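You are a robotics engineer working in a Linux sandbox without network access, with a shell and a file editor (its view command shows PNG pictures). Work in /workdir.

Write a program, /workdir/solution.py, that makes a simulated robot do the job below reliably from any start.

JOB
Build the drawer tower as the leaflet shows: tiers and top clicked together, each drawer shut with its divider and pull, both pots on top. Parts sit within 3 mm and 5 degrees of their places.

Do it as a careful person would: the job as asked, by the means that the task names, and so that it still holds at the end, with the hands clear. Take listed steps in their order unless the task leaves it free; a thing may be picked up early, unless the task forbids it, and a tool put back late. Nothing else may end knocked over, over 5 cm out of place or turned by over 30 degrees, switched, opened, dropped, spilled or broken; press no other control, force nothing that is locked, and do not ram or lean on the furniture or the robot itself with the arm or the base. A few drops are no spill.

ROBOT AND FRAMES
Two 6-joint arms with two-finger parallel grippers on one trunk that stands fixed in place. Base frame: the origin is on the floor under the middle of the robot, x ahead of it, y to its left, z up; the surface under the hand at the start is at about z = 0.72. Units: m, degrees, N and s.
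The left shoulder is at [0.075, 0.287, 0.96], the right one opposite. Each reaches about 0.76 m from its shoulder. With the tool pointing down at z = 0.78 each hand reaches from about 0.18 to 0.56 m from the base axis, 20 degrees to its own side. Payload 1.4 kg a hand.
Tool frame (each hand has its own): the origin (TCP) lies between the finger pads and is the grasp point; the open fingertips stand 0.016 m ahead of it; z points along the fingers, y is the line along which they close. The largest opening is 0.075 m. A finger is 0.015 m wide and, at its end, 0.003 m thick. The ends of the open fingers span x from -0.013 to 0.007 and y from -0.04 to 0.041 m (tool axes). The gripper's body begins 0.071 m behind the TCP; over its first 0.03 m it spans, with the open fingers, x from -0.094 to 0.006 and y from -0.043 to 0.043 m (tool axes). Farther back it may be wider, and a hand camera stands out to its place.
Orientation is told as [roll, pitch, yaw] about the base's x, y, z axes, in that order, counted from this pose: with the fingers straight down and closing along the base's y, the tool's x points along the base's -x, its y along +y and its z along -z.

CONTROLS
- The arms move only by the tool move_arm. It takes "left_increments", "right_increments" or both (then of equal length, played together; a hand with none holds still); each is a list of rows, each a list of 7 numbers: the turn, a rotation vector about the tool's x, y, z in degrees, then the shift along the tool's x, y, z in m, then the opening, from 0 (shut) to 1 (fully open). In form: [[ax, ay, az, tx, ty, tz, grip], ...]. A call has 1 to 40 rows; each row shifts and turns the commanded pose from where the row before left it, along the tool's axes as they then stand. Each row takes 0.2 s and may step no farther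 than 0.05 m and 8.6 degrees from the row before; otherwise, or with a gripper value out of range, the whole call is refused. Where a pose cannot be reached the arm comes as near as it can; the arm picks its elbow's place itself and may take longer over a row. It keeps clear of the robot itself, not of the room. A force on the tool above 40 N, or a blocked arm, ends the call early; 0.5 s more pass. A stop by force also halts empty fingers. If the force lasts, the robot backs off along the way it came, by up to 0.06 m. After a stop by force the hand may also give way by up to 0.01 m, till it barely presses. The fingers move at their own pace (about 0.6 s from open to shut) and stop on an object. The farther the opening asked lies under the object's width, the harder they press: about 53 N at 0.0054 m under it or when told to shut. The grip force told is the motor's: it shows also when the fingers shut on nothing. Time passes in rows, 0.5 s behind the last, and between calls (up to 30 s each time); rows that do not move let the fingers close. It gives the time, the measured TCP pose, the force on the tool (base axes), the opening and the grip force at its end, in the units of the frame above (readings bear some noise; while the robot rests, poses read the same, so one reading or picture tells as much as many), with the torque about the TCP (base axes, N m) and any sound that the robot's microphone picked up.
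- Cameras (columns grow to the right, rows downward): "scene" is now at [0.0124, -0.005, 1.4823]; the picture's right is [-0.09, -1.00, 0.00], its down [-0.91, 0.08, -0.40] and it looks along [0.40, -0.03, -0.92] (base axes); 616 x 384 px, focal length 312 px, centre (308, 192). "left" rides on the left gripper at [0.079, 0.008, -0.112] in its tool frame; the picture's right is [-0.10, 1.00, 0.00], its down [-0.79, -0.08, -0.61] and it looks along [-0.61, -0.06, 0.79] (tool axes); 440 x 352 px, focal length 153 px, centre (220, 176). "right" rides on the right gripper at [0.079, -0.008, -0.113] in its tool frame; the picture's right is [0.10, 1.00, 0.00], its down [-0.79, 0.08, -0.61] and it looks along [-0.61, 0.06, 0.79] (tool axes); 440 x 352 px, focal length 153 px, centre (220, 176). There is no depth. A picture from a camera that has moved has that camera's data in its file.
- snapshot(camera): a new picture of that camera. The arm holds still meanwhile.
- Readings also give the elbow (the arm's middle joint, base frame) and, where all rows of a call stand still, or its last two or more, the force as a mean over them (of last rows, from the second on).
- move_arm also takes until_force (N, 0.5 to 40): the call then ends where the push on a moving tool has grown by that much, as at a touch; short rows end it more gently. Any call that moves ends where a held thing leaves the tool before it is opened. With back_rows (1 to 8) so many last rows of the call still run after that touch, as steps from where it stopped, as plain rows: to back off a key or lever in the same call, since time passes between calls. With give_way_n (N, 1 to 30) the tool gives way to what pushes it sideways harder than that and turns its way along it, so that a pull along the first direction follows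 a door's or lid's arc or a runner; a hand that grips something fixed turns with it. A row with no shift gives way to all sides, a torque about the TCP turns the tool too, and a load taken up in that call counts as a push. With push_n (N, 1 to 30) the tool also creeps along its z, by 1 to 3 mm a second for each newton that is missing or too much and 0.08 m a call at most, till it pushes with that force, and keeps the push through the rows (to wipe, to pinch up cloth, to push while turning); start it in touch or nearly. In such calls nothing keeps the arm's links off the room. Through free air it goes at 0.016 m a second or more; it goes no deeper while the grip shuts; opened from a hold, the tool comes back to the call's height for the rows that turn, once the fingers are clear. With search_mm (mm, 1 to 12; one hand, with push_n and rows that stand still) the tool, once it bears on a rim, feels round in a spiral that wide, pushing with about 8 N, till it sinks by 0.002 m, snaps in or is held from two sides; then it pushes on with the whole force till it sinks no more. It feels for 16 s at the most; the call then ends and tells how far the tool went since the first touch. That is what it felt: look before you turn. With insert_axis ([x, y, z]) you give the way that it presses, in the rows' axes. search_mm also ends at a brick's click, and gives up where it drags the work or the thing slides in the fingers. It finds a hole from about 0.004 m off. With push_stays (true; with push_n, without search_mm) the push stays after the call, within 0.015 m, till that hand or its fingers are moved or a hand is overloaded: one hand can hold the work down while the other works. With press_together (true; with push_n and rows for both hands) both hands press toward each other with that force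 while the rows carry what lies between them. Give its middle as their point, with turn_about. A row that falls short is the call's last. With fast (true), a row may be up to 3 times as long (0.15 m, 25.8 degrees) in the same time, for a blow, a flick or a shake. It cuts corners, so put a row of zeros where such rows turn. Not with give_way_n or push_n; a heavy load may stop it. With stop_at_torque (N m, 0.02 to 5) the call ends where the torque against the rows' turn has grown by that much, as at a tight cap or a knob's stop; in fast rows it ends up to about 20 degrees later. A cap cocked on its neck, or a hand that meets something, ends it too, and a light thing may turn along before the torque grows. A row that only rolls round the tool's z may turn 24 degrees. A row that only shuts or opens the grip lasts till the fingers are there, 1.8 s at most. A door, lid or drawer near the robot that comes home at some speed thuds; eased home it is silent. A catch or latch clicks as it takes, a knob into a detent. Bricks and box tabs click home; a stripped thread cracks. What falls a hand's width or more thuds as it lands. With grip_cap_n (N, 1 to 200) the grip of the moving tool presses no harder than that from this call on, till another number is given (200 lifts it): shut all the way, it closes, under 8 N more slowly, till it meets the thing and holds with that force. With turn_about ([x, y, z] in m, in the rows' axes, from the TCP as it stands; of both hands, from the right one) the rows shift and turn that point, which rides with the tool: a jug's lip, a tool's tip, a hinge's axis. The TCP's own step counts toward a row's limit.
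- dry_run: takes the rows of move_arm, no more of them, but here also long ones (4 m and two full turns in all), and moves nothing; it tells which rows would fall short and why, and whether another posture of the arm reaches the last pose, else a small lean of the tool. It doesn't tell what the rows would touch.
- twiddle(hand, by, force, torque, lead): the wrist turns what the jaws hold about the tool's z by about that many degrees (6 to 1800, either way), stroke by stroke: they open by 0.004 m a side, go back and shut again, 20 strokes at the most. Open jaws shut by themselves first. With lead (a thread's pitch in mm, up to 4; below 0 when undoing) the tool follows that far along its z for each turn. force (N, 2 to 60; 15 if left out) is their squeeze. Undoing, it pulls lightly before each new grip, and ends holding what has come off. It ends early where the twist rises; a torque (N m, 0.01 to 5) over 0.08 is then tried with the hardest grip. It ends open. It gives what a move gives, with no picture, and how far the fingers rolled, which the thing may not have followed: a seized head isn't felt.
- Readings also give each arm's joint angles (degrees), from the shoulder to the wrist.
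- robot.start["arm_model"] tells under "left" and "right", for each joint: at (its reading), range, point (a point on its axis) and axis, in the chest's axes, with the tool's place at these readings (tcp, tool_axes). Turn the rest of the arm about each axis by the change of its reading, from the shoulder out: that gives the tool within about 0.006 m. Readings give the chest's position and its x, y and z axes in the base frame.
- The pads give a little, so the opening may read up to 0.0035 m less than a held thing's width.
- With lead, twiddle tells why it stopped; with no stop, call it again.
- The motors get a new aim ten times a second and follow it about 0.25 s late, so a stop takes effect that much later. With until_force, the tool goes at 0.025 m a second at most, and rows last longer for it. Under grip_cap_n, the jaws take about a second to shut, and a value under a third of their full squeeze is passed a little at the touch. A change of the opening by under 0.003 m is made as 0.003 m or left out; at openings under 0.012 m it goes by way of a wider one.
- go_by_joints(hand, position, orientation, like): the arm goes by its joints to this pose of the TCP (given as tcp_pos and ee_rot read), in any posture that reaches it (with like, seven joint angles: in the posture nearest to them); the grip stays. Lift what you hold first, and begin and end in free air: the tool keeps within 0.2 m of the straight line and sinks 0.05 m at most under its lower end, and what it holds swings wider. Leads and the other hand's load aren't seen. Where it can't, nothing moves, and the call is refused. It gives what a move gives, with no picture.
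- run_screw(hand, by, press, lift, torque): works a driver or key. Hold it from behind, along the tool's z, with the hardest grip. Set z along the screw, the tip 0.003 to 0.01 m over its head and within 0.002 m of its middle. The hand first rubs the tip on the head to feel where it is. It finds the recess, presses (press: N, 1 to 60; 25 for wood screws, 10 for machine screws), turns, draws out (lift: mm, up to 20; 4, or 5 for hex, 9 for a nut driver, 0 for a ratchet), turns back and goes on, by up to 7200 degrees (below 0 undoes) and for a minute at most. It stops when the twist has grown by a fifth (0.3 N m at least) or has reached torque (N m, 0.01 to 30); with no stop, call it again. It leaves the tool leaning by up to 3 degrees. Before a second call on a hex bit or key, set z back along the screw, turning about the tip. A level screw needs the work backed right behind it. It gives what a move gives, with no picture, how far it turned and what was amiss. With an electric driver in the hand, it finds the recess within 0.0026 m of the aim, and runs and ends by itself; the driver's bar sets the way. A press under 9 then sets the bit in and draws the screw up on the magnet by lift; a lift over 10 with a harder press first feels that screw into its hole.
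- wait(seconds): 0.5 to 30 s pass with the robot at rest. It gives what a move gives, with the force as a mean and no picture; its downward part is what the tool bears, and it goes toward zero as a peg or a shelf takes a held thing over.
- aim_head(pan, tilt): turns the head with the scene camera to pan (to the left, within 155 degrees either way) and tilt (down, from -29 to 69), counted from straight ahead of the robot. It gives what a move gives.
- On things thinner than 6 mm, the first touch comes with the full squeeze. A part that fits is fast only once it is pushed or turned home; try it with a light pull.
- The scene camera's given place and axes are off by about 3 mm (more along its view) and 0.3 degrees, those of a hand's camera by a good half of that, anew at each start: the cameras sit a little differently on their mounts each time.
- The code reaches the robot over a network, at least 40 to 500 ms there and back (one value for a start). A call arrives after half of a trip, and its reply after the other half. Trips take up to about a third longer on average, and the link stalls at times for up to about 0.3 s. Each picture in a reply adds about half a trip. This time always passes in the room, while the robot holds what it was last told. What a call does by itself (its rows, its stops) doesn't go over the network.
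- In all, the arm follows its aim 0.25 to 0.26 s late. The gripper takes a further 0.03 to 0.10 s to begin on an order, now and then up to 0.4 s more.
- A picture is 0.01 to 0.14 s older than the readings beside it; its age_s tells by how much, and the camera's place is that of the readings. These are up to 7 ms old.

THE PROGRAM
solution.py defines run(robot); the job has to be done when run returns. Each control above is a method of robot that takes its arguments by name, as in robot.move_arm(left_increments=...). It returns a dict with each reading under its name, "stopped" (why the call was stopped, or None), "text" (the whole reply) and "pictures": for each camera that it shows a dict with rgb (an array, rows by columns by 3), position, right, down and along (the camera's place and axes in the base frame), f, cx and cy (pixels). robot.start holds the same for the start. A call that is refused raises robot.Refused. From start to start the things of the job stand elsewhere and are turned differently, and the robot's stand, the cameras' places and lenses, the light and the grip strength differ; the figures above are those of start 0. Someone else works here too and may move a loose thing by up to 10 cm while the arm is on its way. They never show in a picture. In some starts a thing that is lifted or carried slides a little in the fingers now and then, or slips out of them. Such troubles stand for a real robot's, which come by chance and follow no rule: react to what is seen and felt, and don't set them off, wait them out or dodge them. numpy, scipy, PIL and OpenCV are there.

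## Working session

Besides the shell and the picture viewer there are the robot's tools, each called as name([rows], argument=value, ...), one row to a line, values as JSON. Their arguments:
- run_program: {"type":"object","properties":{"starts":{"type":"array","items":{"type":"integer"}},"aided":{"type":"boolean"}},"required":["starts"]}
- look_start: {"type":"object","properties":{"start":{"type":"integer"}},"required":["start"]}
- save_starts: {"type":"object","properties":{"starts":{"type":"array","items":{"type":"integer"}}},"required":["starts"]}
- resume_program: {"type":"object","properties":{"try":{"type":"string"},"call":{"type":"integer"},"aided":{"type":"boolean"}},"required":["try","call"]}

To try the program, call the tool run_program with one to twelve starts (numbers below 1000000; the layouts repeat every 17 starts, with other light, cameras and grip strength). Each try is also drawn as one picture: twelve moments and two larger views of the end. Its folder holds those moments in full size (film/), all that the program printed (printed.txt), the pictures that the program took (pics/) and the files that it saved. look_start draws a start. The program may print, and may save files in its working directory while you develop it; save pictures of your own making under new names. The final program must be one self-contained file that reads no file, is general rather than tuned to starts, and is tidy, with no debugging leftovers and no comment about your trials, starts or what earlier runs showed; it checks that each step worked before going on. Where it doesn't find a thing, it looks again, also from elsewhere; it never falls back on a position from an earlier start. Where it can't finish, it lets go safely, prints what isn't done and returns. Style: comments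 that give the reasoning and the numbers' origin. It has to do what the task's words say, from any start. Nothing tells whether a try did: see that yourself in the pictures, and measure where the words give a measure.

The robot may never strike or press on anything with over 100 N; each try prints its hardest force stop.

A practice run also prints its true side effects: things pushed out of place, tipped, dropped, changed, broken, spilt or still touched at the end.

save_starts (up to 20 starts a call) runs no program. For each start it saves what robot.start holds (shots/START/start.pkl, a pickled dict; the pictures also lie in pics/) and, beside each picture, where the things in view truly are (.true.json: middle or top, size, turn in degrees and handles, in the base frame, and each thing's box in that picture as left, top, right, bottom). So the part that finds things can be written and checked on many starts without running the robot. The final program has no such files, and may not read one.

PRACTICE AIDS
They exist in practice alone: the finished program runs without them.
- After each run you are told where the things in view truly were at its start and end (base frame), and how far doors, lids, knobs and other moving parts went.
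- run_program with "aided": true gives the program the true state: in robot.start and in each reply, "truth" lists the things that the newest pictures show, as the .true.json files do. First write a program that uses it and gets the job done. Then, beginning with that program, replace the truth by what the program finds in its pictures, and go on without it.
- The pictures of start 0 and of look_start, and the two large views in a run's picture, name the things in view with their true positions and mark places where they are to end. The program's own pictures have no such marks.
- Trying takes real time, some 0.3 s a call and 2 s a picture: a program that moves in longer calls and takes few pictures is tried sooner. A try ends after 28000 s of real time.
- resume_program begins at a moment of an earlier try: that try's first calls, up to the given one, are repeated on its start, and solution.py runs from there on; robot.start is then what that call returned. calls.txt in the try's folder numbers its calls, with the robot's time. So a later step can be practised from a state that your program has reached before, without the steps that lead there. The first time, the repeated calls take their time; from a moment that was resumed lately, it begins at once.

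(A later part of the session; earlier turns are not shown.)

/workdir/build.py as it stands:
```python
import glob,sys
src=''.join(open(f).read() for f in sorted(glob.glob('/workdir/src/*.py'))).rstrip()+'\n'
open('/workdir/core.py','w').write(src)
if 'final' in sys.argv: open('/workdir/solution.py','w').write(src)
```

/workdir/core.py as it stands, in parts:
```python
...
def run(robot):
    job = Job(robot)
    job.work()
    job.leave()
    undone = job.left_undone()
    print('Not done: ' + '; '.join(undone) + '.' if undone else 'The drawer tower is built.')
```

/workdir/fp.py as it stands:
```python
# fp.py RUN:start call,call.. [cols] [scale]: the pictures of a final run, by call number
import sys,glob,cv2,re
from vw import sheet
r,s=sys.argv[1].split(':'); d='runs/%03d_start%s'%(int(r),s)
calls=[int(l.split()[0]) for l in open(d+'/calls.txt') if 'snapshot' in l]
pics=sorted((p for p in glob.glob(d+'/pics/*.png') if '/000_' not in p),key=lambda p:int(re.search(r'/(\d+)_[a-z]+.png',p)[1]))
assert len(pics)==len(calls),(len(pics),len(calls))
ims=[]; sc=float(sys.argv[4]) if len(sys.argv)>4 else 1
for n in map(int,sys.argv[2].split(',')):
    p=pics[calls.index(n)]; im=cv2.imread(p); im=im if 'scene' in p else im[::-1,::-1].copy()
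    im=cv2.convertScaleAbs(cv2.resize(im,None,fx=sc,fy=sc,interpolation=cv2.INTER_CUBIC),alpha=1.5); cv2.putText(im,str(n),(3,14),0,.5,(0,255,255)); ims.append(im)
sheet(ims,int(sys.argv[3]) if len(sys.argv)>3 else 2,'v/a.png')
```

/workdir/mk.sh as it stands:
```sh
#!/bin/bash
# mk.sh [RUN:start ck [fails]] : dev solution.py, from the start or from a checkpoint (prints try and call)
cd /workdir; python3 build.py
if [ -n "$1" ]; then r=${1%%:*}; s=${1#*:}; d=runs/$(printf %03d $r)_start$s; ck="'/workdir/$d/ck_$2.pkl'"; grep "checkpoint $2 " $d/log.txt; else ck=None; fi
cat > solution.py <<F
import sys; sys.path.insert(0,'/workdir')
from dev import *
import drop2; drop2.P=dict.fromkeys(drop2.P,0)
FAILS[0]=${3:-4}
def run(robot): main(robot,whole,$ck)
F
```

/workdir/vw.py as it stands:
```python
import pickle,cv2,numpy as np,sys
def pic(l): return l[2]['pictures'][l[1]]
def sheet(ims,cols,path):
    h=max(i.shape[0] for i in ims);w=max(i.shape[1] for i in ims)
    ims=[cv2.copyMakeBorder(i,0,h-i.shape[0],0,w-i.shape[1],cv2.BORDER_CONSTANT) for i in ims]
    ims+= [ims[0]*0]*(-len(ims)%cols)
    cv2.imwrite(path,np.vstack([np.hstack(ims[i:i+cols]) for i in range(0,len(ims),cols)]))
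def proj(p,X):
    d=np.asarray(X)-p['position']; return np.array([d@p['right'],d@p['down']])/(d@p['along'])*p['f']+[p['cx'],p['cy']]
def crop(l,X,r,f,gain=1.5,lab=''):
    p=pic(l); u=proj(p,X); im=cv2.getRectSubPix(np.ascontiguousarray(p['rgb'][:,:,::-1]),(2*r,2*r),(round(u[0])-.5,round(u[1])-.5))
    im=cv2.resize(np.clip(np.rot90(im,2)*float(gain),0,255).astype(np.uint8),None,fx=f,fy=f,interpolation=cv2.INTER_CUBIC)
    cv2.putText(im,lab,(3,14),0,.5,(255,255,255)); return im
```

```bash
cd /workdir; cat t24.py; cp t24.out t24_a.out; (nohup python3 t24.py 'range(17)' '[2,3,4,5]' > t24.out 2>&1 &); cat dev.py | head -150
```

```text
# the job on paper: t24.py layouts [seed]
from t4 import *
import core
from multiprocessing import Pool
class Paper(Job):
    def __init__(s,b): s.bench=b; s.planner=Planner(b); s.site=None; s.log=[]; s.parked=set()
    def inspect(s,t): t.examined=True
    def take(s,t,choose):
        m=choose()
        if m:
            s.now=t; s.log.append('%s:%s%s'%(t.name.split()[-1][:3] if t.shape is not TIER else t.name[:3],m.arm.side[0].upper(),'~%d,%d'%tuple((m.skew/DEG).round()) if m.skew.any() else ''))
            if t.shape is PULL and m.goal[2,3]>.73 and abs(k:=skid(m.arm,m.goal@m.grasp.pose)@m.goal[:3,0])>.3: s.log[-1]+='(%.1f)'%k
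        return m
    def put_down(s,arm,goal): s.now.put(goal,standing(1,1)); s.log[-1]+='v'
def shuffle(b,rng):
    for t in b.things:
        if t.shape is DIVIDER: continue
        for k in range(30):
            T=upright(*(t.pose[:2,3]+rng.normal(0,.015,2)),BOARD_TOP,rng.uniform(0,7))
            if clearance(carry(T,t.shape.outline)+1e-2*Z,b.obstacles([t]))>.009 and min(s.distance(carry(inverse(P),carry(T,t.shape.outline))).min() for s,P,_ in b.obstacles([t]))>.012 and b.off_board(T[:3,3])<-.015 and T[0,3]>.186: t.put(T,standing(1,1)); break
def one(a):
    s,seed=a; b=true_bench(s); t0=time.time()
    if seed: shuffle(b,np.random.default_rng(seed*100+s))
    b.fixed+=[(HOLDER,d.pose,'wood') for d in b.dividers]
    j=Paper(b); j.choose_site()
    try:
        j.set_base(b.tiers[0]); j.log.append('|')
        while (step:=j.next_step()):
            things,c,joint=step; t=j.nearest(things); seat=c.pose@joint.seat
            if t.shape is TIER: j.make_room(t)
            j.fetch(t,[(T,joint.stages(c,side)) for T in alike(t,seat) for side in (1,-1)]); t.put(seat,joint.play,c); t.built=True
        for p in b.pulls: j.pushes(p,.02)
        ok='ok'
    except Setback as e: ok='FAIL %s'%e; pickle.dump(j.bench.things[0].pose,open('/dev/null','wb'))
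    return '%d/%d %s %.0fs %s'%(s,seed,ok,time.time()-t0,' '.join(l for l in j.log if l[-1] not in 'RL' or ok!='ok' and l is j.log[-1]))
if __name__=='__main__':
    for r in Pool(2).imap(one,[(s,k) for k in eval(sys.argv[2]) for s in eval(sys.argv[1])]): print(r,flush=True)
"""dev harness: logging robot, checkpoints, overlays"""
import os,sys,glob,traceback
from dv import *
import core
class Log:
    def __init__(s,robot,n=0): s.r=robot; s.n=n; s.start=robot.start; s.Refused=robot.Refused; s.truth=robot.start.get('truth'); s.calls=[]; s.clock=0; s.loud=False; s.npic=0; s.meta=[]
    def __getattr__(s,name):
        def call(**kw):
            r=getattr(s.r,name)(**kw); s.n+=1
            if name=='snapshot': s.truth=r.get('truth'); s.npic+=1
            if 'clock' in r: s.clock=r['clock']
            s.last=r; s.calls.append((s.n,name,kw,{k:v for k,v in r.items() if k!='pictures'}))
            extra=[l for l in r.get('text','').split('\n') if l and not l.startswith(('left_','right_','clock','chest','head','left joints','right joints'))] if name not in('snapshot','dry_run') else []
            if extra or r.get('stopped'): print('!! [%d t=%.0f %s]'%(s.n,s.clock,name),r.get('stopped'),'|'.join(extra)[:400])
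            return r
        return call
NAMES={id(v):k for k,v in vars(core).items() if isinstance(v,(Solid,Joint))}
def save(job,name):
    class P(pickle.Pickler):
        def persistent_id(s,o): return 'robot' if isinstance(o,Log) else 'Setback' if o is job.mishaps else NAMES.get(id(o))
    n=job.bench.robot.n; P(open('ck_%s.pkl'%name,'wb')).dump((n,job)); print('== checkpoint',name,'call',n,'t=%.0f'%job.bench.robot.clock,'real %.0f'%(time.time()-T0))
def load(path,robot=None):
    log=Log(robot) if robot else None
    class U(pickle.Unpickler):
        def persistent_load(s,k): return log if k=='robot' else getattr(core,k)
    n,job=U(open(path,'rb')).load()
    if log: log.n=n
    job.planner=Planner(job.bench); job.bench.fixed=[(PLATE,np.eye(4),None)]+job.bench.fixed[1:]
    for a in job.bench.arms: a.hand.__dict__.setdefault('barred',[]); a.__dict__.setdefault('snaps',0); a.__dict__.setdefault('shunned',[]); a.__dict__.setdefault('bound_for',a.hand.angles)
    for t in job.bench.things: t.__dict__.setdefault('tries',0); t.__dict__.setdefault('lead',0); t.__dict__.setdefault('losses',0)
    job.mishaps=(Setback,robot.Refused) if robot else (Setback,)
    return job
VERB=[True]; FAILS=[4]; T0=time.time()
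def nm(x): return x.name.replace(' ','_')
_observe=Bench.observe
def observe(s,view,wanted=(),besides=()):
    t=time.time(); loc={w:w.local for w in wanted}; sets=_observe(s,view,wanted,besides); r=s.robot
    jump=[(nm(w),(motion_to(w.local,loc[w])/SC).round(1)) for w in wanted if np.abs(motion_to(w.local,loc[w])/SC).max()>2.5]
    if VERB[0]:
        print('  look %d %.1fs'%(r.n,time.time()-t),' '.join('%s:%d/%.2f/%.2f'%(nm(x),e.border.sum(),e.support(),e.hits().mean()) for x,e in sets.items()),*['LOST:'+nm(w) for w in wanted if w not in sets],*['JUMP %s %s'%j for j in jump])
    os.makedirs('ov',exist_ok=True); cv2.imwrite('ov/%04d.jpg'%r.n,overlay(view,list(sets.values())+edges_of(s,view,[w for w in wanted if w not in sets]),2,crop=False,flip=view.frame is not s.head),[1,90])
    os.makedirs('raw',exist_ok=True); cv2.imwrite('raw/%04d.png'%r.n,view.rgb[:,:,::-1].astype(np.uint8))
    r.meta.append(dict(n=r.n,f=view.f,centre=view.centre,cam=view.frame.pose,light=s.light[view.frame],truth=r.truth,seen=[s.things.index(t) for t in sets],
        things=[(t.pose,t.found,isinstance(t.carrier,Hand)) for t in s.things],hands=[(a.hand.pose,a.reading('gripper_width')) for a in s.arms]))
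    return sets
Bench.observe=observe
def rep(arm,tool,tag=''):
    print('  ',tag,'n=%d'%arm.robot.n,'off',(motion_to(arm.hand.pose,tool)/SC).round(1),'F',arm.reading('wrist_force'),'w',arm.reading('gripper_width'))
def truerel(j,thing,carrier,seat):
    tr=j.bench.robot.truth
    if not tr: return ''
    def T(th):
        m=carry(th.pose,th.shape.middle); c=[t for t in tr if KIND.get(t['name']) is th.shape and np.linalg.norm(m-t['centre'])<.025]
        if not c: return None,0
        t=min(c,key=lambda t:np.linalg.norm(m-t['centre'])); return upright(*(np.array(t['centre'])-Z*th.shape.middle[2]),t['yaw']*DEG),t['tilt']
    (A,ta),(B,tb)=T(carrier),T(thing)
    if A is None or B is None: return 'true ?'
    m=motion_to(inverse(A@seat)@B,np.eye(4))/SC; p=thing.shape.period/DEG
    return 'true %s tilt %d'%(np.r_[m[:3],(m[5]+p/2)%p-p/2].round(1),tb)
def hook(cls,name,after=None,before=None):
    f=getattr(cls,name)
    def g(*a,**k):
        pre=before(*a,**k) if before else None
        r=f(*a,**k)
        if after: after(r,*a,**k)
        return r
    setattr(cls,name,g)
hook(Job,'insert',lambda r,j,arm,c,joint,side,sweep:print(' insert',nm(arm.held),side*sweep,'OK' if r else 'FAILED',(j.offset(arm.held,c,joint.seat)/SC).round(1),truerel(j,arm.held,c,joint.seat)))
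hook(Job,'build_in',lambda r,j,t,c,joint:print(' built',nm(t),(j.offset(t,c,joint.seat)/SC).round(1),truerel(j,t,c,joint.seat)),lambda j,t,c,joint:print('STEP',nm(t),t.pose[:2,3],'n=%d'%j.bench.robot.n))
hook(Job,'grasp',lambda r,j,arm,t,g,skew:print(' grasp',nm(t),arm.side,'skew %s'%(skew/DEG)*bool(skew.any()),(g.pose[:3,3]/MM).round(),'x',g.pose[:3,0].round(1),'w %.1f'%(arm.reading('gripper_width')/MM),'n=%d'%j.bench.robot.n))
hook(Job,'put_down',None,lambda j,arm,goal:print(' put_down',nm(arm.held),goal[:2,3]))
hook(Bench,'survey',lambda r,b,v,things,*a:print(' survey n=%d'%b.robot.n,len(things),'wanted; not met:',[nm(t) for t in things if t not in r]))
hook(Bench,'moved_things',lambda r,b,v,th:r and print(' MOVED n=%d'%b.robot.n,'head' if v.frame is b.head else 'hand',[(nm(t),min([np.linalg.norm(carry(t.pose,t.shape.middle)-x['centre']).round(3) for x in b.robot.truth or [] if KIND.get(x['name']) is t.shape],default=None)) for t in r]))
def main(robot,f,ck=None):
    job=load(ck,robot) if ck else None
    log=job.bench.robot if ck else Log(robot)
    pickle.dump(robot.start,open('start.pkl','wb')); out=sys.stdout; sys.stdout=open('log.txt','w',buffering=1)
    try: f(job or Job(log))
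    except Exception: traceback.print_exc(file=sys.stdout); traceback.print_exc(file=out,limit=-1)
    sys.stdout=out
    pickle.dump(log.calls,open('calls.pkl','wb')); pickle.dump(log.meta,open('meta.pkl','wb'))
hook(Job,'shut',lambda r,j,p:print(' shut ok',drawers(j)),lambda j,p:print(' shut',p.pose[2,3].round(3)))
hook(Job,'click',lambda r,j,t:print(' clicked',nm(t)))
def drawers(j): return [('%.1f'%(j.offset(d,d.carrier,DRAWER_JOINT.seat)[1]/MM),truerel(j,d,d.carrier,DRAWER_JOINT.seat)) for d in sorted(j.bench.drawers,key=lambda d:d.pose[2,3]) if d.built]
def _route(r,p,arm,goal):
    if r is None: p.bench.last_goal=(arm.side,goal)
hook(Planner,'route',_route)
def guarded(name):
    f=getattr(Job,name)
    def g(j):
        n=sum(t.built for t in j.bench.things); fresh=j.site is None
        try: r=f(j)
        except j.mishaps as e:
            print('SETBACK n=%d'%j.bench.robot.n,e,[f.name for f in traceback.extract_tb(e.__traceback__) if f.name!='g']); j.bad=True; save(j,'b%d'%j.bench.robot.n); raise
        j.bad=False
        if fresh and name=='advance': save(j,'stock')
        if sum(t.built for t in j.bench.things)>n: save(j,'s%d'%n)
        return r
    setattr(Job,name,g)
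guarded('advance'); guarded('recover')
def whole(j):
    core.PATIENCE=FAILS[0]
    if getattr(j,'bad',False):
        try: j.recover()
        except j.mishaps: pass
    j.work(); j.leave(); print('UNDONE %s'%j.left_undone() if j.left_undone() else 'DONE')
```

```bash
cd /workdir; ./mk.sh "" "" 8; grep -h -B2 'fell short' runs/05[0-9]_start*/log.txt runs/06*_start*/log.txt 2>/dev/null | grep -E '!!|SETBACK' | cut -c1-260 | tail -20
```

```text
SETBACK n=186 a straight move fell short ['advance', 'build_in', 'insert', 'slide']
SETBACK n=195 a straight move fell short ['advance', 'build_in', 'insert', 'slide']
SETBACK n=206 a straight move fell short ['advance', 'build_in', 'insert', 'slide']
SETBACK n=217 a straight move fell short ['advance', 'build_in', 'insert', 'slide']
SETBACK n=277 a straight move fell short ['advance', 'build_in', 'insert', 'settle', 'slide']
SETBACK n=299 a straight move fell short ['advance', 'build_in', 'insert', 'settle', 'slide']
SETBACK n=319 a straight move fell short ['advance', 'build_in', 'insert', 'slide']
SETBACK n=365 a straight move fell short ['advance', 'build_in', 'slide']
```

run_program(starts=[429,434], aided=true)

```text
start 429: the program ran to its end; ended at 814 s after 429 calls; force stops 0; side effects: none; picture: runs/064_start429/film.png
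truly, at the start (base frame, m): drawer tier middle [0.514, 0.084, 0.751], turned 82.0 degrees; drawer pull middle [0.333, -0.235, 0.736], turned -79.0 degrees; small drawer middle [0.304, 0.229, 0.743], turned -102.0 degrees; drawer divider middle [0.527, -0.222, 0.741], turned -91.0 degrees; drawer pull middle [0.256, -0.254, 0.736], turned -51.0 degrees; small drawer middle [0.303, 0.029, 0.743], turned -87.0 degrees; drawer divider middle [0.475, -0.221, 0.741], turned -91.0 degrees; drawer divider middle [0.423, -0.219, 0.741], turned -91.0 degrees; drawer pull middle [0.239, -0.055, 0.736], turned -156.0 degrees; small drawer middle [0.346, 0.452, 0.743], turned -41.0 degrees; pen cup middle [0.372, -0.131, 0.756], turned -66.0 degrees; clip pot middle [0.299, 0.131, 0.743], turned 88.0 degrees; drawer tier middle [0.542, 0.411, 0.751], turned -177.0 degrees; drawer tier middle [0.498, 0.234, 0.751], turned -87.0 degrees; top tray middle [0.5, -0.044, 0.736], turned -95.0 degrees; work board middle [0.409, 0.081, 0.727], turned -91.0 degrees
truly, at the end (base frame, m): drawer tier middle [0.341, -0.004, 0.751], turned -46.0 degrees; drawer pull middle [0.294, -0.051, 0.802], turned -46.0 degrees; small drawer middle [0.34, -0.006, 0.75], turned -46.0 degrees; drawer pull middle [0.293, -0.05, 0.846], turned -46.0 degrees; small drawer middle [0.34, -0.005, 0.795], turned -46.0 degrees; drawer pull middle [0.293, -0.051, 0.757], turned -46.0 degrees; small drawer middle [0.34, -0.005, 0.839], turned -46.0 degrees; pen cup middle [0.348, 0.029, 0.898], turned -112.0 degrees; clip pot middle [0.335, -0.038, 0.885], turned 135.0 degrees; drawer tier middle [0.341, -0.004, 0.795], turned -46.0 degrees; drawer tier middle [0.341, -0.004, 0.839], turned -46.0 degrees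; top tray middle [0.341, -0.004, 0.869], turned -46.0 degrees

start 434: the program ran to its end; ended at 742 s after 432 calls; force stops 0; side effects: none; picture: runs/064_start434/film.png
truly, at the start (base frame, m): drawer tier middle [0.596, 0.001, 0.751], turned -107.0 degrees; drawer pull middle [0.32, -0.155, 0.736], turned -6.0 degrees; small drawer middle [0.375, 0.2, 0.743], turned -94.0 degrees; drawer divider middle [0.585, -0.28, 0.741], turned -90.0 degrees; drawer pull middle [0.298, -0.25, 0.736], turned 124.0 degrees; small drawer middle [0.403, -0.066, 0.743], turned -89.0 degrees; drawer divider middle [0.533, -0.28, 0.741], turned -90.0 degrees; drawer divider middle [0.481, -0.28, 0.741], turned -90.0 degrees; drawer pull middle [0.345, -0.283, 0.736], turned 105.0 degrees; small drawer middle [0.405, 0.395, 0.743], turned -138.0 degrees; pen cup middle [0.434, -0.178, 0.756], turned -3.0 degrees; clip pot middle [0.456, 0.073, 0.743], turned -111.0 degrees; drawer tier middle [0.569, 0.362, 0.751], turned -88.0 degrees; drawer tier middle [0.52, 0.186, 0.751], turned 82.0 degrees; top tray middle [0.545, -0.14, 0.736], turned -94.0 degrees; work board middle [0.46, 0.02, 0.727], turned -90.0 degrees
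truly, at the end (base frame, m): drawer tier middle [0.366, -0.027, 0.751], turned -45.0 degrees; drawer pull middle [0.318, -0.075, 0.757], turned -45.0 degrees; small drawer middle [0.364, -0.029, 0.75], turned -45.0 degrees; drawer pull middle [0.318, -0.074, 0.802], turned -45.0 degrees; small drawer middle [0.365, -0.028, 0.795], turned -45.0 degrees; drawer pull middle [0.318, -0.074, 0.846], turned -45.0 degrees; small drawer middle [0.365, -0.028, 0.839], turned -45.0 degrees; pen cup middle [0.371, 0.007, 0.898], turned -2.0 degrees; clip pot middle [0.361, -0.061, 0.885], turned -135.0 degrees; drawer tier middle [0.366, -0.027, 0.795], turned -45.0 degrees; drawer tier middle [0.366, -0.027, 0.839], turned -45.0 degrees; top tray middle [0.366, -0.027, 0.869], turned -45.0 degrees
```

```bash
cd /workdir; cp sol_062.py solution.py; grep -E '!!|SETBACK|FAILED|DONE' runs/064_start*/log.txt | grep -v snap | cut -c1-330; grep -c . t24.out; grep FAIL t24.out; n=$(grep -n go_by runs/063_start434/calls.txt | tr '\n' ' '); echo $n
```

```text
runs/064_start429/log.txt:DONE
runs/064_start434/log.txt:DONE
41
114:114 203.2 s go_by_joints 392:392 675.8 s go_by_joints
```

```bash
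cd /workdir; sed -n 100,128p runs/063_start434/calls.txt | tr '\n' ';'; python3 - <<'E'
import subprocess
c=[int(l.split()[0]) for l in open('/workdir/runs/063_start434/calls.txt') if 'snapshot' in l]
c=[x for x in c if 103<=x<=128][:8]; print(c)
subprocess.run(['python3','fp.py','63:434',','.join(map(str,c)),'4','0.75'])
E
```

```text
100 186.2 s move_arm;101 188.0 s move_arm;102 188.2 s snapshot;103 192.1 s move_arm;104 192.3 s snapshot;105 193.8 s move_arm;106 194.0 s snapshot;107 195.2 s move_arm;108 195.4 s snapshot;109 196.8 s move_arm;110 198.5 s move_arm;111 198.7 s snapshot;112 200.3 s move_arm;113 202.2 s move_arm;114 203.2 s go_by_joints;115 207.3 s move_arm;116 207.6 s snapshot;117 208.0 s snapshot;118 213.4 s move_arm;119 213.6 s snapshot;120 215.0 s move_arm;121 216.7 s move_arm;122 216.9 s snapshot;123 220.9 s move_arm;124 222.4 s move_arm;125 222.6 s snapshot;126 224.1 s move_arm;127 225.8 s move_arm;128 226.1 s snapshot;[104, 106, 108, 111, 116, 117, 119, 122]
```

View /workdir/v/a.png

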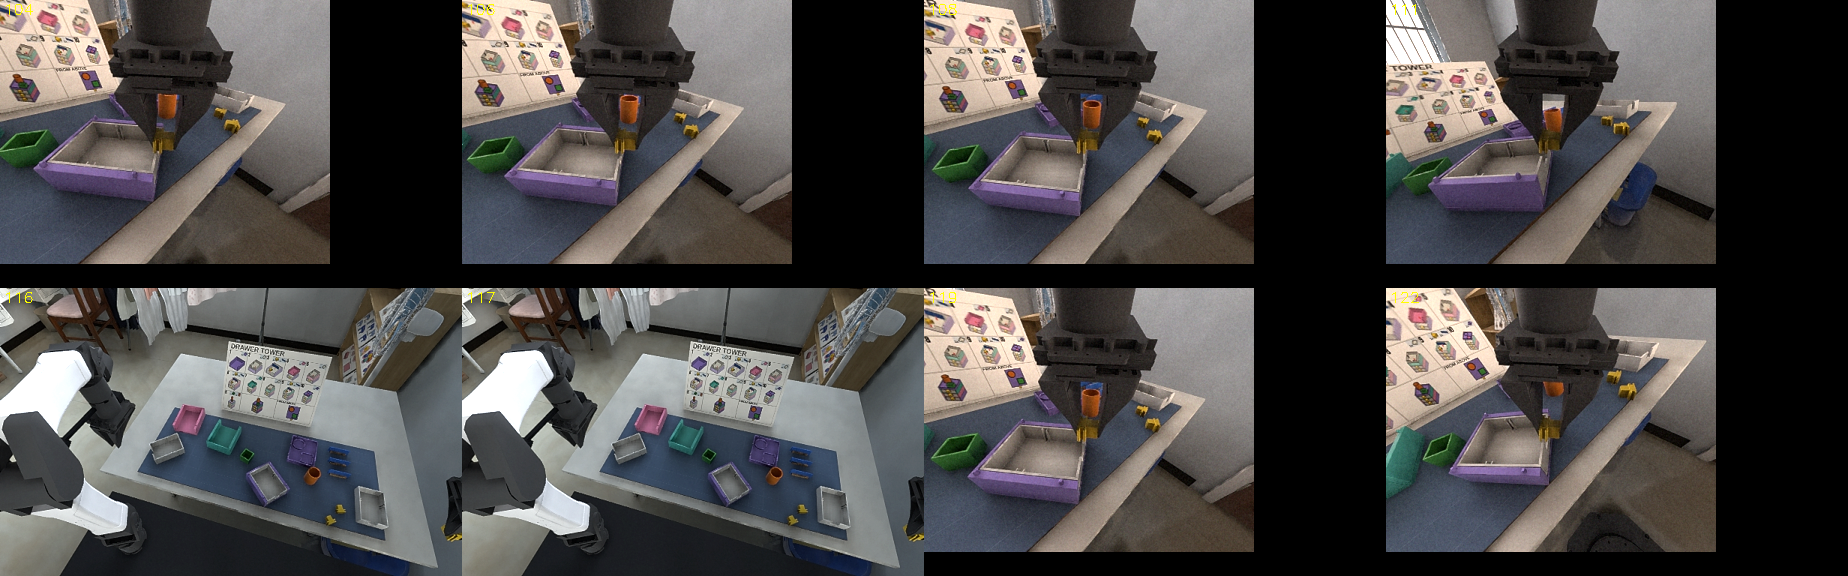

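```bash
cd /workdir; python3 - <<'E'
import subprocess
for r,s in ((62,427),(63,436)):
    L=[l.split() for l in open('/workdir/runs/%03d_start%d/calls.txt'%(r,s))]
    print(s,' '.join('%s:%s%s'%(l[0],l[1].split('.')[0],l[3][0]) for l in L[-190:-60]))
E
```

```text
427 364:699m 365:702m 366:702s 367:704m 368:704s 369:706m 370:708m 371:710m 372:715m 373:716s 374:717m 375:719m 376:719s 377:721m 378:722m 379:724m 380:727m 381:729m 382:729s 383:731m 384:733m 385:733s 386:734s 387:741m 388:742s 389:750m 390:751s 391:752m 392:753s 393:755m 394:756m 395:757m 396:758m 397:760m 398:766m 399:767s 400:770m 401:770s 402:772m 403:773m 404:774s 405:777m 406:779m 407:780s 408:782m 409:783m 410:784s 411:785s 412:788m 413:789s 414:791m 415:791s 416:793m 417:794m 418:796m 419:797m 420:798m 421:800m 422:803m 423:804g 424:807m 425:808s 426:809s 427:809s 428:813m 429:814s 430:817m 431:817s 432:825m 433:825s 434:840m 435:840s 436:842m 437:842s 438:845m 439:846m 440:848m 441:849m 442:851m 443:855m 444:855s 445:858m 446:860m 447:860s 448:867m 449:867s 450:869m 451:871m 452:871s 453:878m 454:879s 455:880m 456:882m 457:883m 458:885m 459:887m 460:888m 461:891m 462:892g 463:893s 464:900m 465:903m 466:904s 467:905m 468:906s 469:908m 470:910m 471:911m 472:913m 473:914m 474:916m 475:920m 476:920s 477:923m 478:925m 479:925s 480:927m 481:928m 482:929m 483:934m 484:934s 485:936m 486:938m 487:938s 488:940m 489:942m 490:942s 491:945m 492:949m 493:949s
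436 258:477s 259:479m 260:481m 261:481s 262:488m 263:488s 264:490m 265:491m 266:493m 267:494m 268:497m 269:497s 270:504m 271:505s 272:506m 273:507s 274:509m 275:510m 276:511m 277:513m 278:517m 279:518s 280:520m 281:522m 282:522s 283:523m 284:527m 285:530m 286:530s 287:531m 288:533m 289:533s 290:534s 291:540m 292:542m 293:542s 294:544m 295:544s 296:546m 297:547m 298:548m 299:549m 300:550m 301:555m 302:555s 303:557m 304:558m 305:559s 306:563m 307:564m 308:564s 309:566m 310:567m 311:568s 312:568s 313:575m 314:575s 315:584m 316:584s 317:585m 318:585s 319:587m 320:588m 321:589m 322:590m 323:592m 324:598m 325:599s 326:602m 327:602s 328:603m 329:604m 330:605s 331:609m 332:610m 333:611s 334:612m 335:614m 336:614s 337:615s 338:621m 339:622s 340:623m 341:624s 342:626m 343:627m 344:628m 345:629m 346:631m 347:633m 348:635m 349:636g 350:639m 351:640s 352:640s 353:641s 354:645m 355:646s 356:648m 357:648s 358:655m 359:655s 360:668m 361:668s 362:669m 363:670s 364:672m 365:673m 366:674m 367:675m 368:677m 369:684m 370:684s 371:687m 372:688m 373:688s 374:694m 375:695s 376:696m 377:698m 378:698s 379:703m 380:703s 381:705m 382:706m 383:708m 384:709m 385:711m 386:714m 387:715g
```

View /workdir/runs/063_start436/film.png

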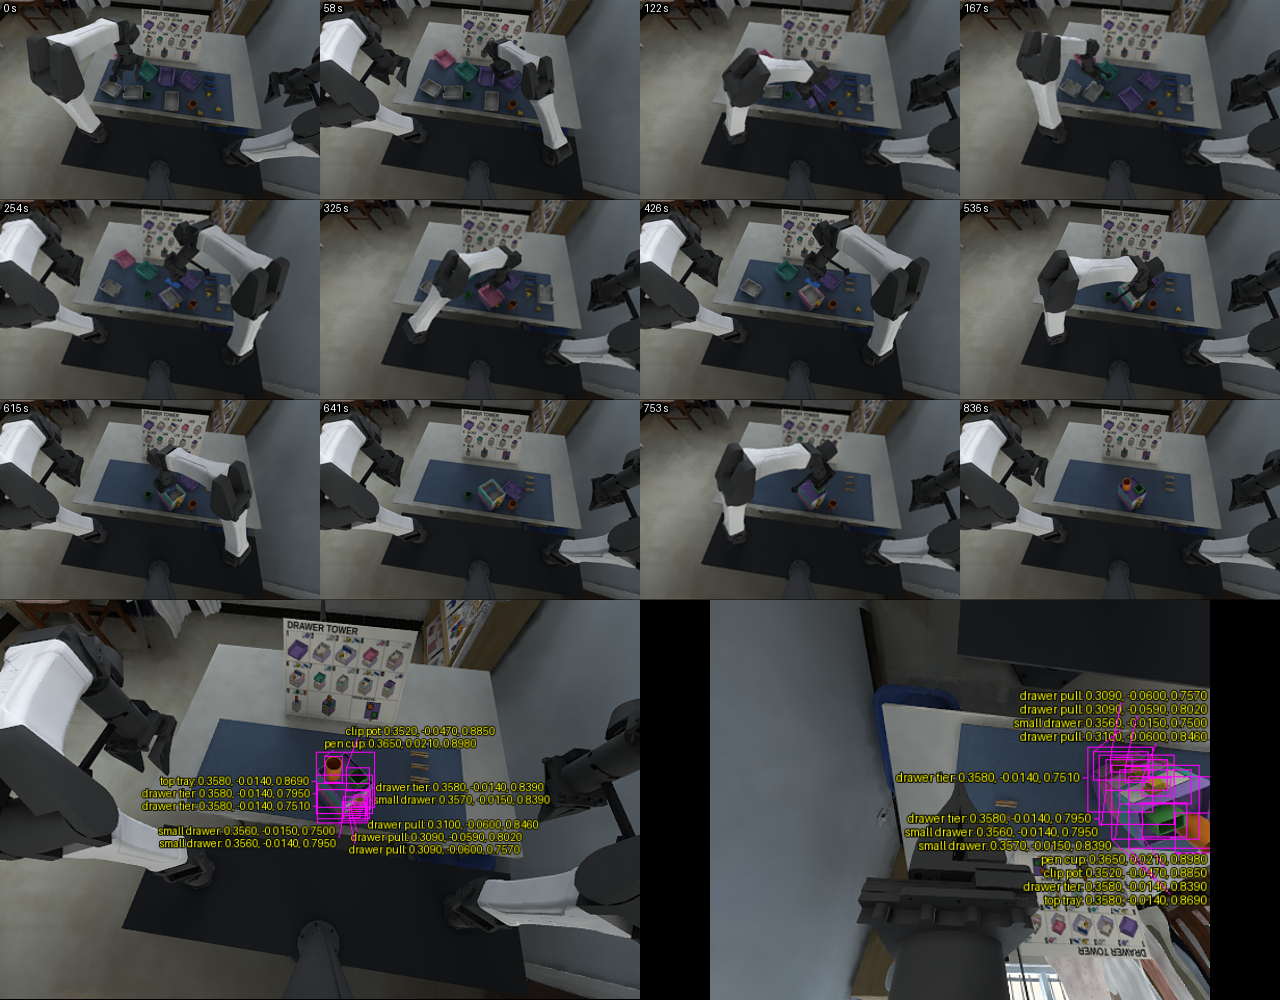

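```bash
cd /workdir; grep -l Traceback runs/0[456]*_start*/log.txt | while read f; do echo "$f: $(grep -A30 Traceback $f | grep -E '^[A-Za-z.]*(Error|Exception)' | head -1)"; done; echo; for f in $(grep -l 'slipped out' runs/0[3-6]*_start*/log.txt runs/0[3-6]*_start*/printed.txt); do d=$(dirname $f); if ! grep -q 'DROP' $f; then echo "$d $(grep -o 'the [a-z ]* has slipped out' $f | sort | uniq -c | tr '\n' ' ') $(grep -E -o '^(UN)?DONE|is built|Not done' $f | tail -1)"; fi; done; cat t24.out | cut -c1-110 | grep -v ' ok '; grep -c . t24.out
```

```text
runs/044_start0/log.txt: TypeError: list indices must be integers or slices, not numpy.bool
runs/044_start1/log.txt: TypeError: list indices must be integers or slices, not numpy.bool
runs/044_start2/log.txt: TypeError: list indices must be integers or slices, not numpy.bool
runs/044_start3/log.txt: TypeError: list indices must be integers or slices, not numpy.bool
runs/044_start4/log.txt: TypeError: list indices must be integers or slices, not numpy.bool
runs/044_start5/log.txt: TypeError: list indices must be integers or slices, not numpy.bool

runs/040_start240       2 the pull has slipped out  UNDONE
runs/041_start237       2 the top tray has slipped out  UNDONE
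runs/052_start322       2 the top tray has slipped out  DONE
runs/042_start303       1 the top tray has slipped out  is built
runs/042_start305       1 the drawer has slipped out  is built
runs/057_start407       1 the top tray has slipped out  Not done
runs/062_start427       1 the top tray has slipped out  is built
runs/063_start436       1 the top tray has slipped out  is built
45
```

```bash
cd /workdir; cat drop2.py md.sh; ls runs/064_start429/ runs/061_start13/ | grep ck | tr '\n' ' '; grep -E 'checkpoint|STEP top' runs/064_start429/log.txt | tail -8; for d in runs/05[89]_start*; do echo $d $(grep -E 'DROP' $d/log.txt | cut -c1-60 | tr '\n' ';') $(grep -E -o '^(UN)?DONE' $d/log.txt); done
```

```text
"""dev: the whole job, letting go of parts in mid-carry"""
from dev import *
import drop
from drop import DROP
P={DIVIDER:.7,PULL:.2,POT:.8,CUP:.8,TIER:.25,DRAWER:.25,TRAY:.3}; DONE=set(); SEED=[0]
def _f(r,j,t,goals,waiting=()):
    if goals and id(t) not in DONE and j.bench.tiers[0].built:
        DONE.add(id(t)); DROP['now']=drop.RNG.random()<P[t.shape]
hook(Job,'fetch',_f)
hook(Job,'insert',None,lambda *a:DROP.update(now=False))
def _loc(r,b,t,s,spot):
    tr=[x for x in b.robot.truth or [] if KIND.get(x['name']) is t.shape]; c=carry(t.pose,t.shape.middle) if t.found else spot
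    x=min(tr,key=lambda x:np.linalg.norm(c-x['centre']),default=None)
    print(' LOCATE n=%d'%b.robot.n,nm(t),'views',len(s),'found',t.found,'fallen',t.fallen,'tilt %d'%(tilt_of(t.pose)/DEG),*(['true tilt %d z %d err'%(x['tilt'],(x['centre'][2]-BOARD_TOP)/MM),((c-x['centre'])/MM).round()] if x else []))
hook(Bench,'locate',_loc)
hook(Job,'hand_over',lambda r,j,g,m:print(' HANDED n=%d'%j.bench.robot.n),lambda j,g,m:print(' hand_over n=%d'%j.bench.robot.n,m.goal[:3,3]))
hook(Job,'rescue',lambda r,j,t:print(' RESCUED',nm(t)),lambda j,t:save(j,'r%d'%j.bench.robot.n))
def dropping(j):
    drop.RNG=np.random.default_rng(SEED[0]+int(abs(j.bench.robot.start['right_tcp_pos'][0]*1e4+j.bench.head.pose[0,3]*1e5))); whole(j)
OUT=[]
def _dump(b,t,sightings,spot):
    nmz={id(v):k for k,v in vars(core).items() if isinstance(v,Solid)}
    tr=[x for x in b.robot.truth or [] if KIND.get(x['name']) is t.shape and all(np.linalg.norm(carry(o.pose,o.shape.middle)-x['centre'])>.012 for o in b.things if o.found and o.shape is t.shape)]
    if not tr: return
    OUT.append(dict(name=t.name,shape=nmz[id(t.shape)],colour=t.colour,truth=tr[0],spot=spot,n=b.robot.n,board=b.board,solids=[(nmz[id(s)],T,c) for s,T,c in b.obstacles([t])],
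      views=[dict(rgb=v.rgb.astype(np.uint8),f=v.f,centre=v.centre,pose=P,light=v.light,hands=[(('F',1 if s is FINGERS[1] else -1) if s in FINGERS.values() else nmz[id(s)],T) for s,T in v.hands]) for v,P in sightings]))
    pickle.dump(OUT,open('drops.pkl','wb'))
hook(Bench,'locate',None,_dump)
#!/bin/bash
# md.sh seed : dev solution.py that drops things
cd /workdir; python3 build.py
cat > solution.py <<F
import sys; sys.path.insert(0,'/workdir')
from drop2 import *
FAILS[0]=${2:-5}; SEED[0]=$1; $3
def run(robot): main(robot,dropping)
F
ck_s0.pkl ck_s1.pkl ck_s10.pkl ck_s11.pkl ck_s12.pkl ck_s13.pkl ck_s14.pkl ck_s2.pkl ck_s3.pkl ck_s4.pkl ck_s5.pkl ck_s6.pkl ck_s7.pkl ck_s8.pkl ck_s9.pkl ck_stock.pkl ck_s0.pkl ck_s1.pkl ck_s10.pkl ck_s11.pkl ck_s12.pkl ck_s13.pkl ck_s14.pkl ck_s2.pkl ck_s3.pkl ck_s4.pkl ck_s5.pkl ck_s6.pkl ck_s7.pkl ck_s8.pkl ck_s9.pkl ck_stock.pkl == checkpoint s8 call 271 t=505 real 634
== checkpoint s9 call 300 t=561 real 689
== checkpoint s10 call 322 t=598 real 725
== checkpoint s11 call 346 t=644 real 770
STEP top_tray [ 0.501 -0.039] n=347
== checkpoint s12 call 368 t=683 real 812
== checkpoint s13 call 397 t=732 real 868
== checkpoint s14 call 421 t=791 real 934
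runs/058_start407 DONE
runs/059_start0 DROP drawer row 2 of 16 at [ 0.304 -0.174 0.812] n=86;DROP pink tier row 19 of 30 at [0.46 0.082 0.87 ] n=188;DROP drawer row 18 of 28 at [0.331 0.083 0.843] n=252;DROP teal tier row 2 of 10 at [0.47 0.067 0.84 ] n=357;DROP drawer row 12 of 20 at [0.398 0.149 0.885] n=424;DROP top tray row 5 of 10 at [ 0.433 -0.12 0.899] n=526;DROP top tray row 8 of 11 at [0.415 0.01 0.896] n=549; UNDONE
runs/059_start11 DROP drawer row 5 of 13 at [0.441 0.126 0.823] n=88;DROP pink tier row 18 of 25 at [ 0.422 -0.052 0.972] n=192;DROP drawer row 20 of 28 at [ 0.437 -0.045 0.867] n=258;DROP teal tier row 8 of 10 at [ 0.416 -0.048 0.845] n=365;DROP drawer row 12 of 16 at [0.455 0.08 0.891] n=431;DROP top tray row 14 of 28 at [ 0.362 -0.049 0.9 ] n=518;DROP top tray row 8 of 12 at [ 0.43 -0.101 0.89 ] n=558;DROP top tray row 5 of 11 at [ 0.361 -0.094 0.899] n=582;DROP top tray row 5 of 8 at [ 0.319 -0.061 0.886] n=607; UNDONE
runs/059_start13 DROP drawer row 8 of 18 at [0.355 0.1 0.814] n=84;DROP pink tier row 5 of 33 at [0.446 0.301 0.808] n=205;DROP drawer row 5 of 22 at [0.349 0.251 0.847] n=287;DROP teal tier row 12 of 16 at [ 0.402 -0.056 0.846] n=378;DROP drawer row 12 of 26 at [ 0.391 -0.204 0.906] n=420;DROP top tray row 4 of 10 at [ 0.5 -0.116 0.877] n=593;DROP top tray row 3 of 11 at [ 0.517 -0.157 0.898] n=617;DROP top tray row 2 of 11 at [ 0.532 -0.19 0.899] n=640;DROP top tray row 8 of 9 at [0.416 0.005 0.891] n=660;DROP top tray row 10 of 13 at [ 0.395 -0.063 0.897] n=708; UNDONE
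runs/059_start16 UNDONE
runs/059_start2 DROP drawer row 14 of 22 at [0.428 0.032 0.831] n=95;DROP pink tier row 14 of 16 at [0.333 0.034 0.802] n=212;DROP drawer row 6 of 28 at [ 0.362 -0.31 0.842] n=289;DROP teal tier row 6 of 21 at [0.484 0.094 0.842] n=395;DROP drawer row 16 of 23 at [0.442 0.141 0.889] n=461;DROP top tray row 2 of 10 at [ 0.525 -0.141 0.898] n=583;DROP top tray row 6 of 10 at [ 0.451 -0.016 0.898] n=607;DROP top tray row 13 of 14 at [ 0.284 -0.046 0.891] n=634; UNDONE
runs/059_start4 DROP drawer row 8 of 14 at [0.412 0.082 0.825] n=88;DROP pink tier row 29 of 34 at [0.323 0.06 0.809] n=211;DROP drawer row 5 of 13 at [ 0.428 -0.208 0.85 ] n=289;DROP teal tier row 11 of 14 at [ 0.41 -0.022 0.845] n=403;DROP drawer row 15 of 18 at [0.432 0.056 0.889] n=469;DROP top tray row 7 of 12 at [0.362 0.018 0.899] n=588;DROP top tray row 21 of 25 at [ 0.395 -0.036 0.896] n=638;DROP top tray row 6 of 17 at [0.421 0.114 0.902] n=680;DROP top tray row 3 of 27 at [0.405 0.217 0.895] n=722;DROP top tray row 16 of 27 at [0.4 0.036 0.899] n=747; UNDONE
runs/059_start7 DROP drawer row 8 of 13 at [0.37 0.08 0.809] n=76;DROP pink tier row 2 of 27 at [0.445 0.422 0.896] n=181;DROP drawer row 17 of 18 at [0.408 0.011 0.841] n=227;DROP teal tier row 3 of 17 at [0.459 0.139 0.867] n=306;DROP drawer row 2 of 15 at [0.211 0.404 0.856] n=354;DROP top tray row 5 of 37 at [ 0.45 -0.117 0.915] n=479;DROP top tray row 16 of 29 at [ 0.418 -0.003 0.922] n=506; UNDONE
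runs/059_start9 DROP drawer row 4 of 13 at [0.429 0.132 0.822] n=73;DROP pink tier row 4 of 17 at [0.563 0.216 0.811] n=180;DROP drawer row 14 of 15 at [0.431 0.009 0.845] n=232;DROP teal tier row 2 of 23 at [0.515 0.19 0.867] n=346;DROP drawer row 5 of 15 at [0.452 0.307 0.879] n=409;DROP top tray row 7 of 12 at [ 0.472 -0.026 0.901] n=499;DROP top tray row 5 of 13 at [ 0.429 -0.06 0.916] n=527;DROP top tray row 8 of 10 at [0.313 0.013 0.891] n=552; UNDONE
```

```bash
cd /workdir; for s in 0 11 13 2 4 7 9; do echo "== $s"; awk '/DROP top tray/{f=1} f' runs/059_start$s/log.txt | grep -E 'DROP|LOCATE|SETBACK|UNDONE|RESCUED' | cut -c1-130 | sed -e "s/\['.*//" | awk '{k=$0; gsub(/n=[0-9]+/,"",k); if(k!=p) print; p=k}' | tail -9; done
```

```text
== 0
DROP top tray row 5 of 10 at [ 0.433 -0.12   0.899] n=526
SETBACK n=528 the top tray has slipped out 
 LOCATE n=539 top_tray views 4 found True fallen False tilt 0 true tilt 0 z 10 err [-6. -3.  0.]
DROP top tray row 8 of 11 at [0.415 0.01  0.896] n=549
SETBACK n=551 the top tray has slipped out 
 LOCATE n=562 top_tray views 4 found True fallen True tilt 179 true tilt 180 z 10 err [-5. -3.  2.]
SETBACK n=562 there is no way to grasp the top tray 
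UNDONE 
== 11
 LOCATE n=571 top_tray views 4 found True fallen False tilt 0 true tilt 0 z 10 err [ 2. -4.  0.]
DROP top tray row 5 of 11 at [ 0.361 -0.094  0.899] n=582
SETBACK n=584 the top tray has slipped out 
 LOCATE n=595 top_tray views 4 found True fallen False tilt 0 true tilt 0 z 10 err [ 2. -4.  0.]
DROP top tray row 5 of 8 at [ 0.319 -0.061  0.886] n=607
SETBACK n=609 the top tray has slipped out 
 LOCATE n=620 top_tray views 4 found True fallen True tilt 179 true tilt 180 z 10 err [ 2. -4.  3.]
SETBACK n=620 there is no way to grasp the top tray 
UNDONE 
== 13
 LOCATE n=697 top_tray views 4 found True fallen False tilt 0 true tilt 0 z 10 err [-5.  0.  0.]
 RESCUED top_tray
DROP top tray row 10 of 13 at [ 0.395 -0.063  0.897] n=708
SETBACK n=710 the top tray has slipped out 
 LOCATE n=721 top_tray views 4 found True fallen True tilt 76 true tilt 76 z 53 err [-5. -0.  1.]
 LOCATE n=746 top_tray views 4 found True fallen False tilt 0 true tilt 0 z 10 err [-5.  0.  0.]
 RESCUED top_tray
SETBACK n=852 a drawer would not shut 
UNDONE 
== 2
SETBACK n=676 no top tray is to be found 
 LOCATE n=695 top_tray views 4 found False fallen False tilt 0 true tilt 0 z -716 err [ 12. 131. 761.]
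 LOCATE n=710 top_tray views 4 found False fallen False tilt 0 true tilt 0 z -716 err [  9. 108. 726.]
 LOCATE n=716 top_tray views 4 found False fallen False tilt 0 true tilt 0 z -716 err [-43.  76. 726.]
SETBACK n=716 no top tray is to be found 
 LOCATE n=735 top_tray views 4 found False fallen False tilt 0 true tilt 0 z -716 err [ 11. 131. 761.]
 LOCATE n=750 top_tray views 4 found True fallen True tilt 138 true tilt 0 z -716 err [ 19.  75. 782.]
SETBACK n=750 there is no way to grasp the top tray 
UNDONE 
== 4
 LOCATE n=693 top_tray views 4 found True fallen False tilt 0 true tilt 0 z 10 err [-3. -0.  0.]
DROP top tray row 3 of 27 at [0.405 0.217 0.895] n=722
SETBACK n=724 the top tray has slipped out 
 LOCATE n=735 top_tray views 4 found True fallen False tilt 0 true tilt 0 z 10 err [-2. -0.  0.]
DROP top tray row 16 of 27 at [0.4   0.036 0.899] n=747
SETBACK n=749 the top tray has slipped out 
 LOCATE n=760 top_tray views 4 found True fallen True tilt 179 true tilt 180 z 10 err [-3.  0.  3.]
SETBACK n=760 there is no way to grasp the top tray 
UNDONE 
== 7
DROP top tray row 5 of 37 at [ 0.45  -0.117  0.915] n=479
SETBACK n=481 the top tray has slipped out 
 LOCATE n=492 top_tray views 4 found True fallen False tilt 0 true tilt 0 z 10 err [-4. -1.  0.]
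DROP top tray row 16 of 29 at [ 0.418 -0.003  0.922] n=506
SETBACK n=508 the top tray has slipped out 
 LOCATE n=519 top_tray views 4 found True fallen True tilt 179 true tilt 180 z 10 err [-4. -1.  2.]
SETBACK n=519 there is no way to grasp the top tray 
UNDONE 
== 9
 LOCATE n=778 top_tray views 4 found False fallen False tilt 0 true tilt 0 z 10 err [-71.  15.   0.]
 LOCATE n=788 top_tray views 4 found False fallen False tilt 0 true tilt 0 z 10 err [-67. -40. 109.]
 LOCATE n=794 top_tray views 4 found False fallen False tilt 0 true tilt 0 z 10 err [-90. -18. 119.]
 LOCATE n=802 top_tray views 4 found False fallen False tilt 0 true tilt 0 z 10 err [-32.  30. 120.]
 LOCATE n=808 top_tray views 4 found False fallen False tilt 0 true tilt 0 z 10 err [-63.  39.   0.]
 LOCATE n=822 top_tray views 4 found False fallen False tilt 0 true tilt 0 z 10 err [ 53. -18. 118.]
 LOCATE n=828 top_tray views 4 found True fallen True tilt 17 true tilt 0 z 10 err [ 5.  1. -2.]
SETBACK n=833 the top tray is not in its place 
UNDONE 
```

```bash
cd /workdir; for d in runs/041_start237 runs/052_start322 runs/040_start240; do echo == $d; grep -B5 -A3 'SETBACK.*slipped out' $d/log.txt | cut -c1-200 | head -12; done; cat t24.out | cut -c1-150 | grep -v ' ok '; grep -c . t24.out
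```

```text
== runs/041_start237
  look 57 0.0s drawer:109/0.97/0.92
 grasp top_tray right  [-24. -60.  27.] x [-1.  0.  0.] w 2.0 n=61
 put_down top_tray [ 0.489 -0.081]
  look 63 0.0s top_tray:112/0.98/0.96
!! [64 t=145 move_arm] stopped in row 2 (right hand): the held thing left the tool; the commanded pose is now the measured one stopped in row 2 (right hand): the held thing left the tool; the commande
SETBACK n=64 the top tray has slipped out ['advance', 'set_base', 'clear_away', 'put_down', 'slide', 'check_grip']
== checkpoint b64 call 64 t=145 real 206
Setback: the top tray has slipped out
 survey n=69 1 wanted; not met: []
== runs/052_start322
== checkpoint s11 call 375 t=670 real 1028
STEP top_tray [0.302 0.504] n=376
  look 379 0.0s top_tray:97/1.00/0.97
 grasp top_tray left  [-50.  -8.  27.] x [ 0. -1.  0.] w 2.1 n=383
!! [385 t=686 move_arm] stopped in row 5 (left hand): the held thing left the tool; the commanded pose is now the measured one stopped in row 5 (left hand): the held thing left the tool; the commanded
SETBACK n=385 the top tray has slipped out ['advance', 'build_in', 'travel_to', 'travel', 'go', 'check_grip']
== checkpoint b385 call 385 t=686 real 1048
Setback: the top tray has slipped out
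 survey n=391 0 wanted; not met: []
== runs/040_start240
STEP pull [ 0.32  -0.309] n=278
  look 281 0.0s top_tray:59/0.98/0.83 purple_tier:94/0.96/0.82
  look 283 0.1s drawer:40/0.97/0.96 teal_tier:138/0.84/0.84 pink_tier:105/0.96/0.90 purple_tier:115/0.83/0.83 pull:118/0.97/0.91
 grasp pull right  [ 0.  0. 20.] x [-1.  0.  0.] w 23.4 n=288
!! [289 t=509 move_arm] stopped in row 17 (right hand): the held thing left the tool; the commanded pose is now the measured one heard: thud|stopped in row 17 (right hand): the held thing left the too
SETBACK n=289 the pull has slipped out ['advance', 'build_in', 'travel_to', 'travel', 'go', 'check_grip']
== checkpoint b289 call 289 t=509 real 755
Setback: the pull has slipped out
 survey n=295 1 wanted; not met: ['pull']
49
```

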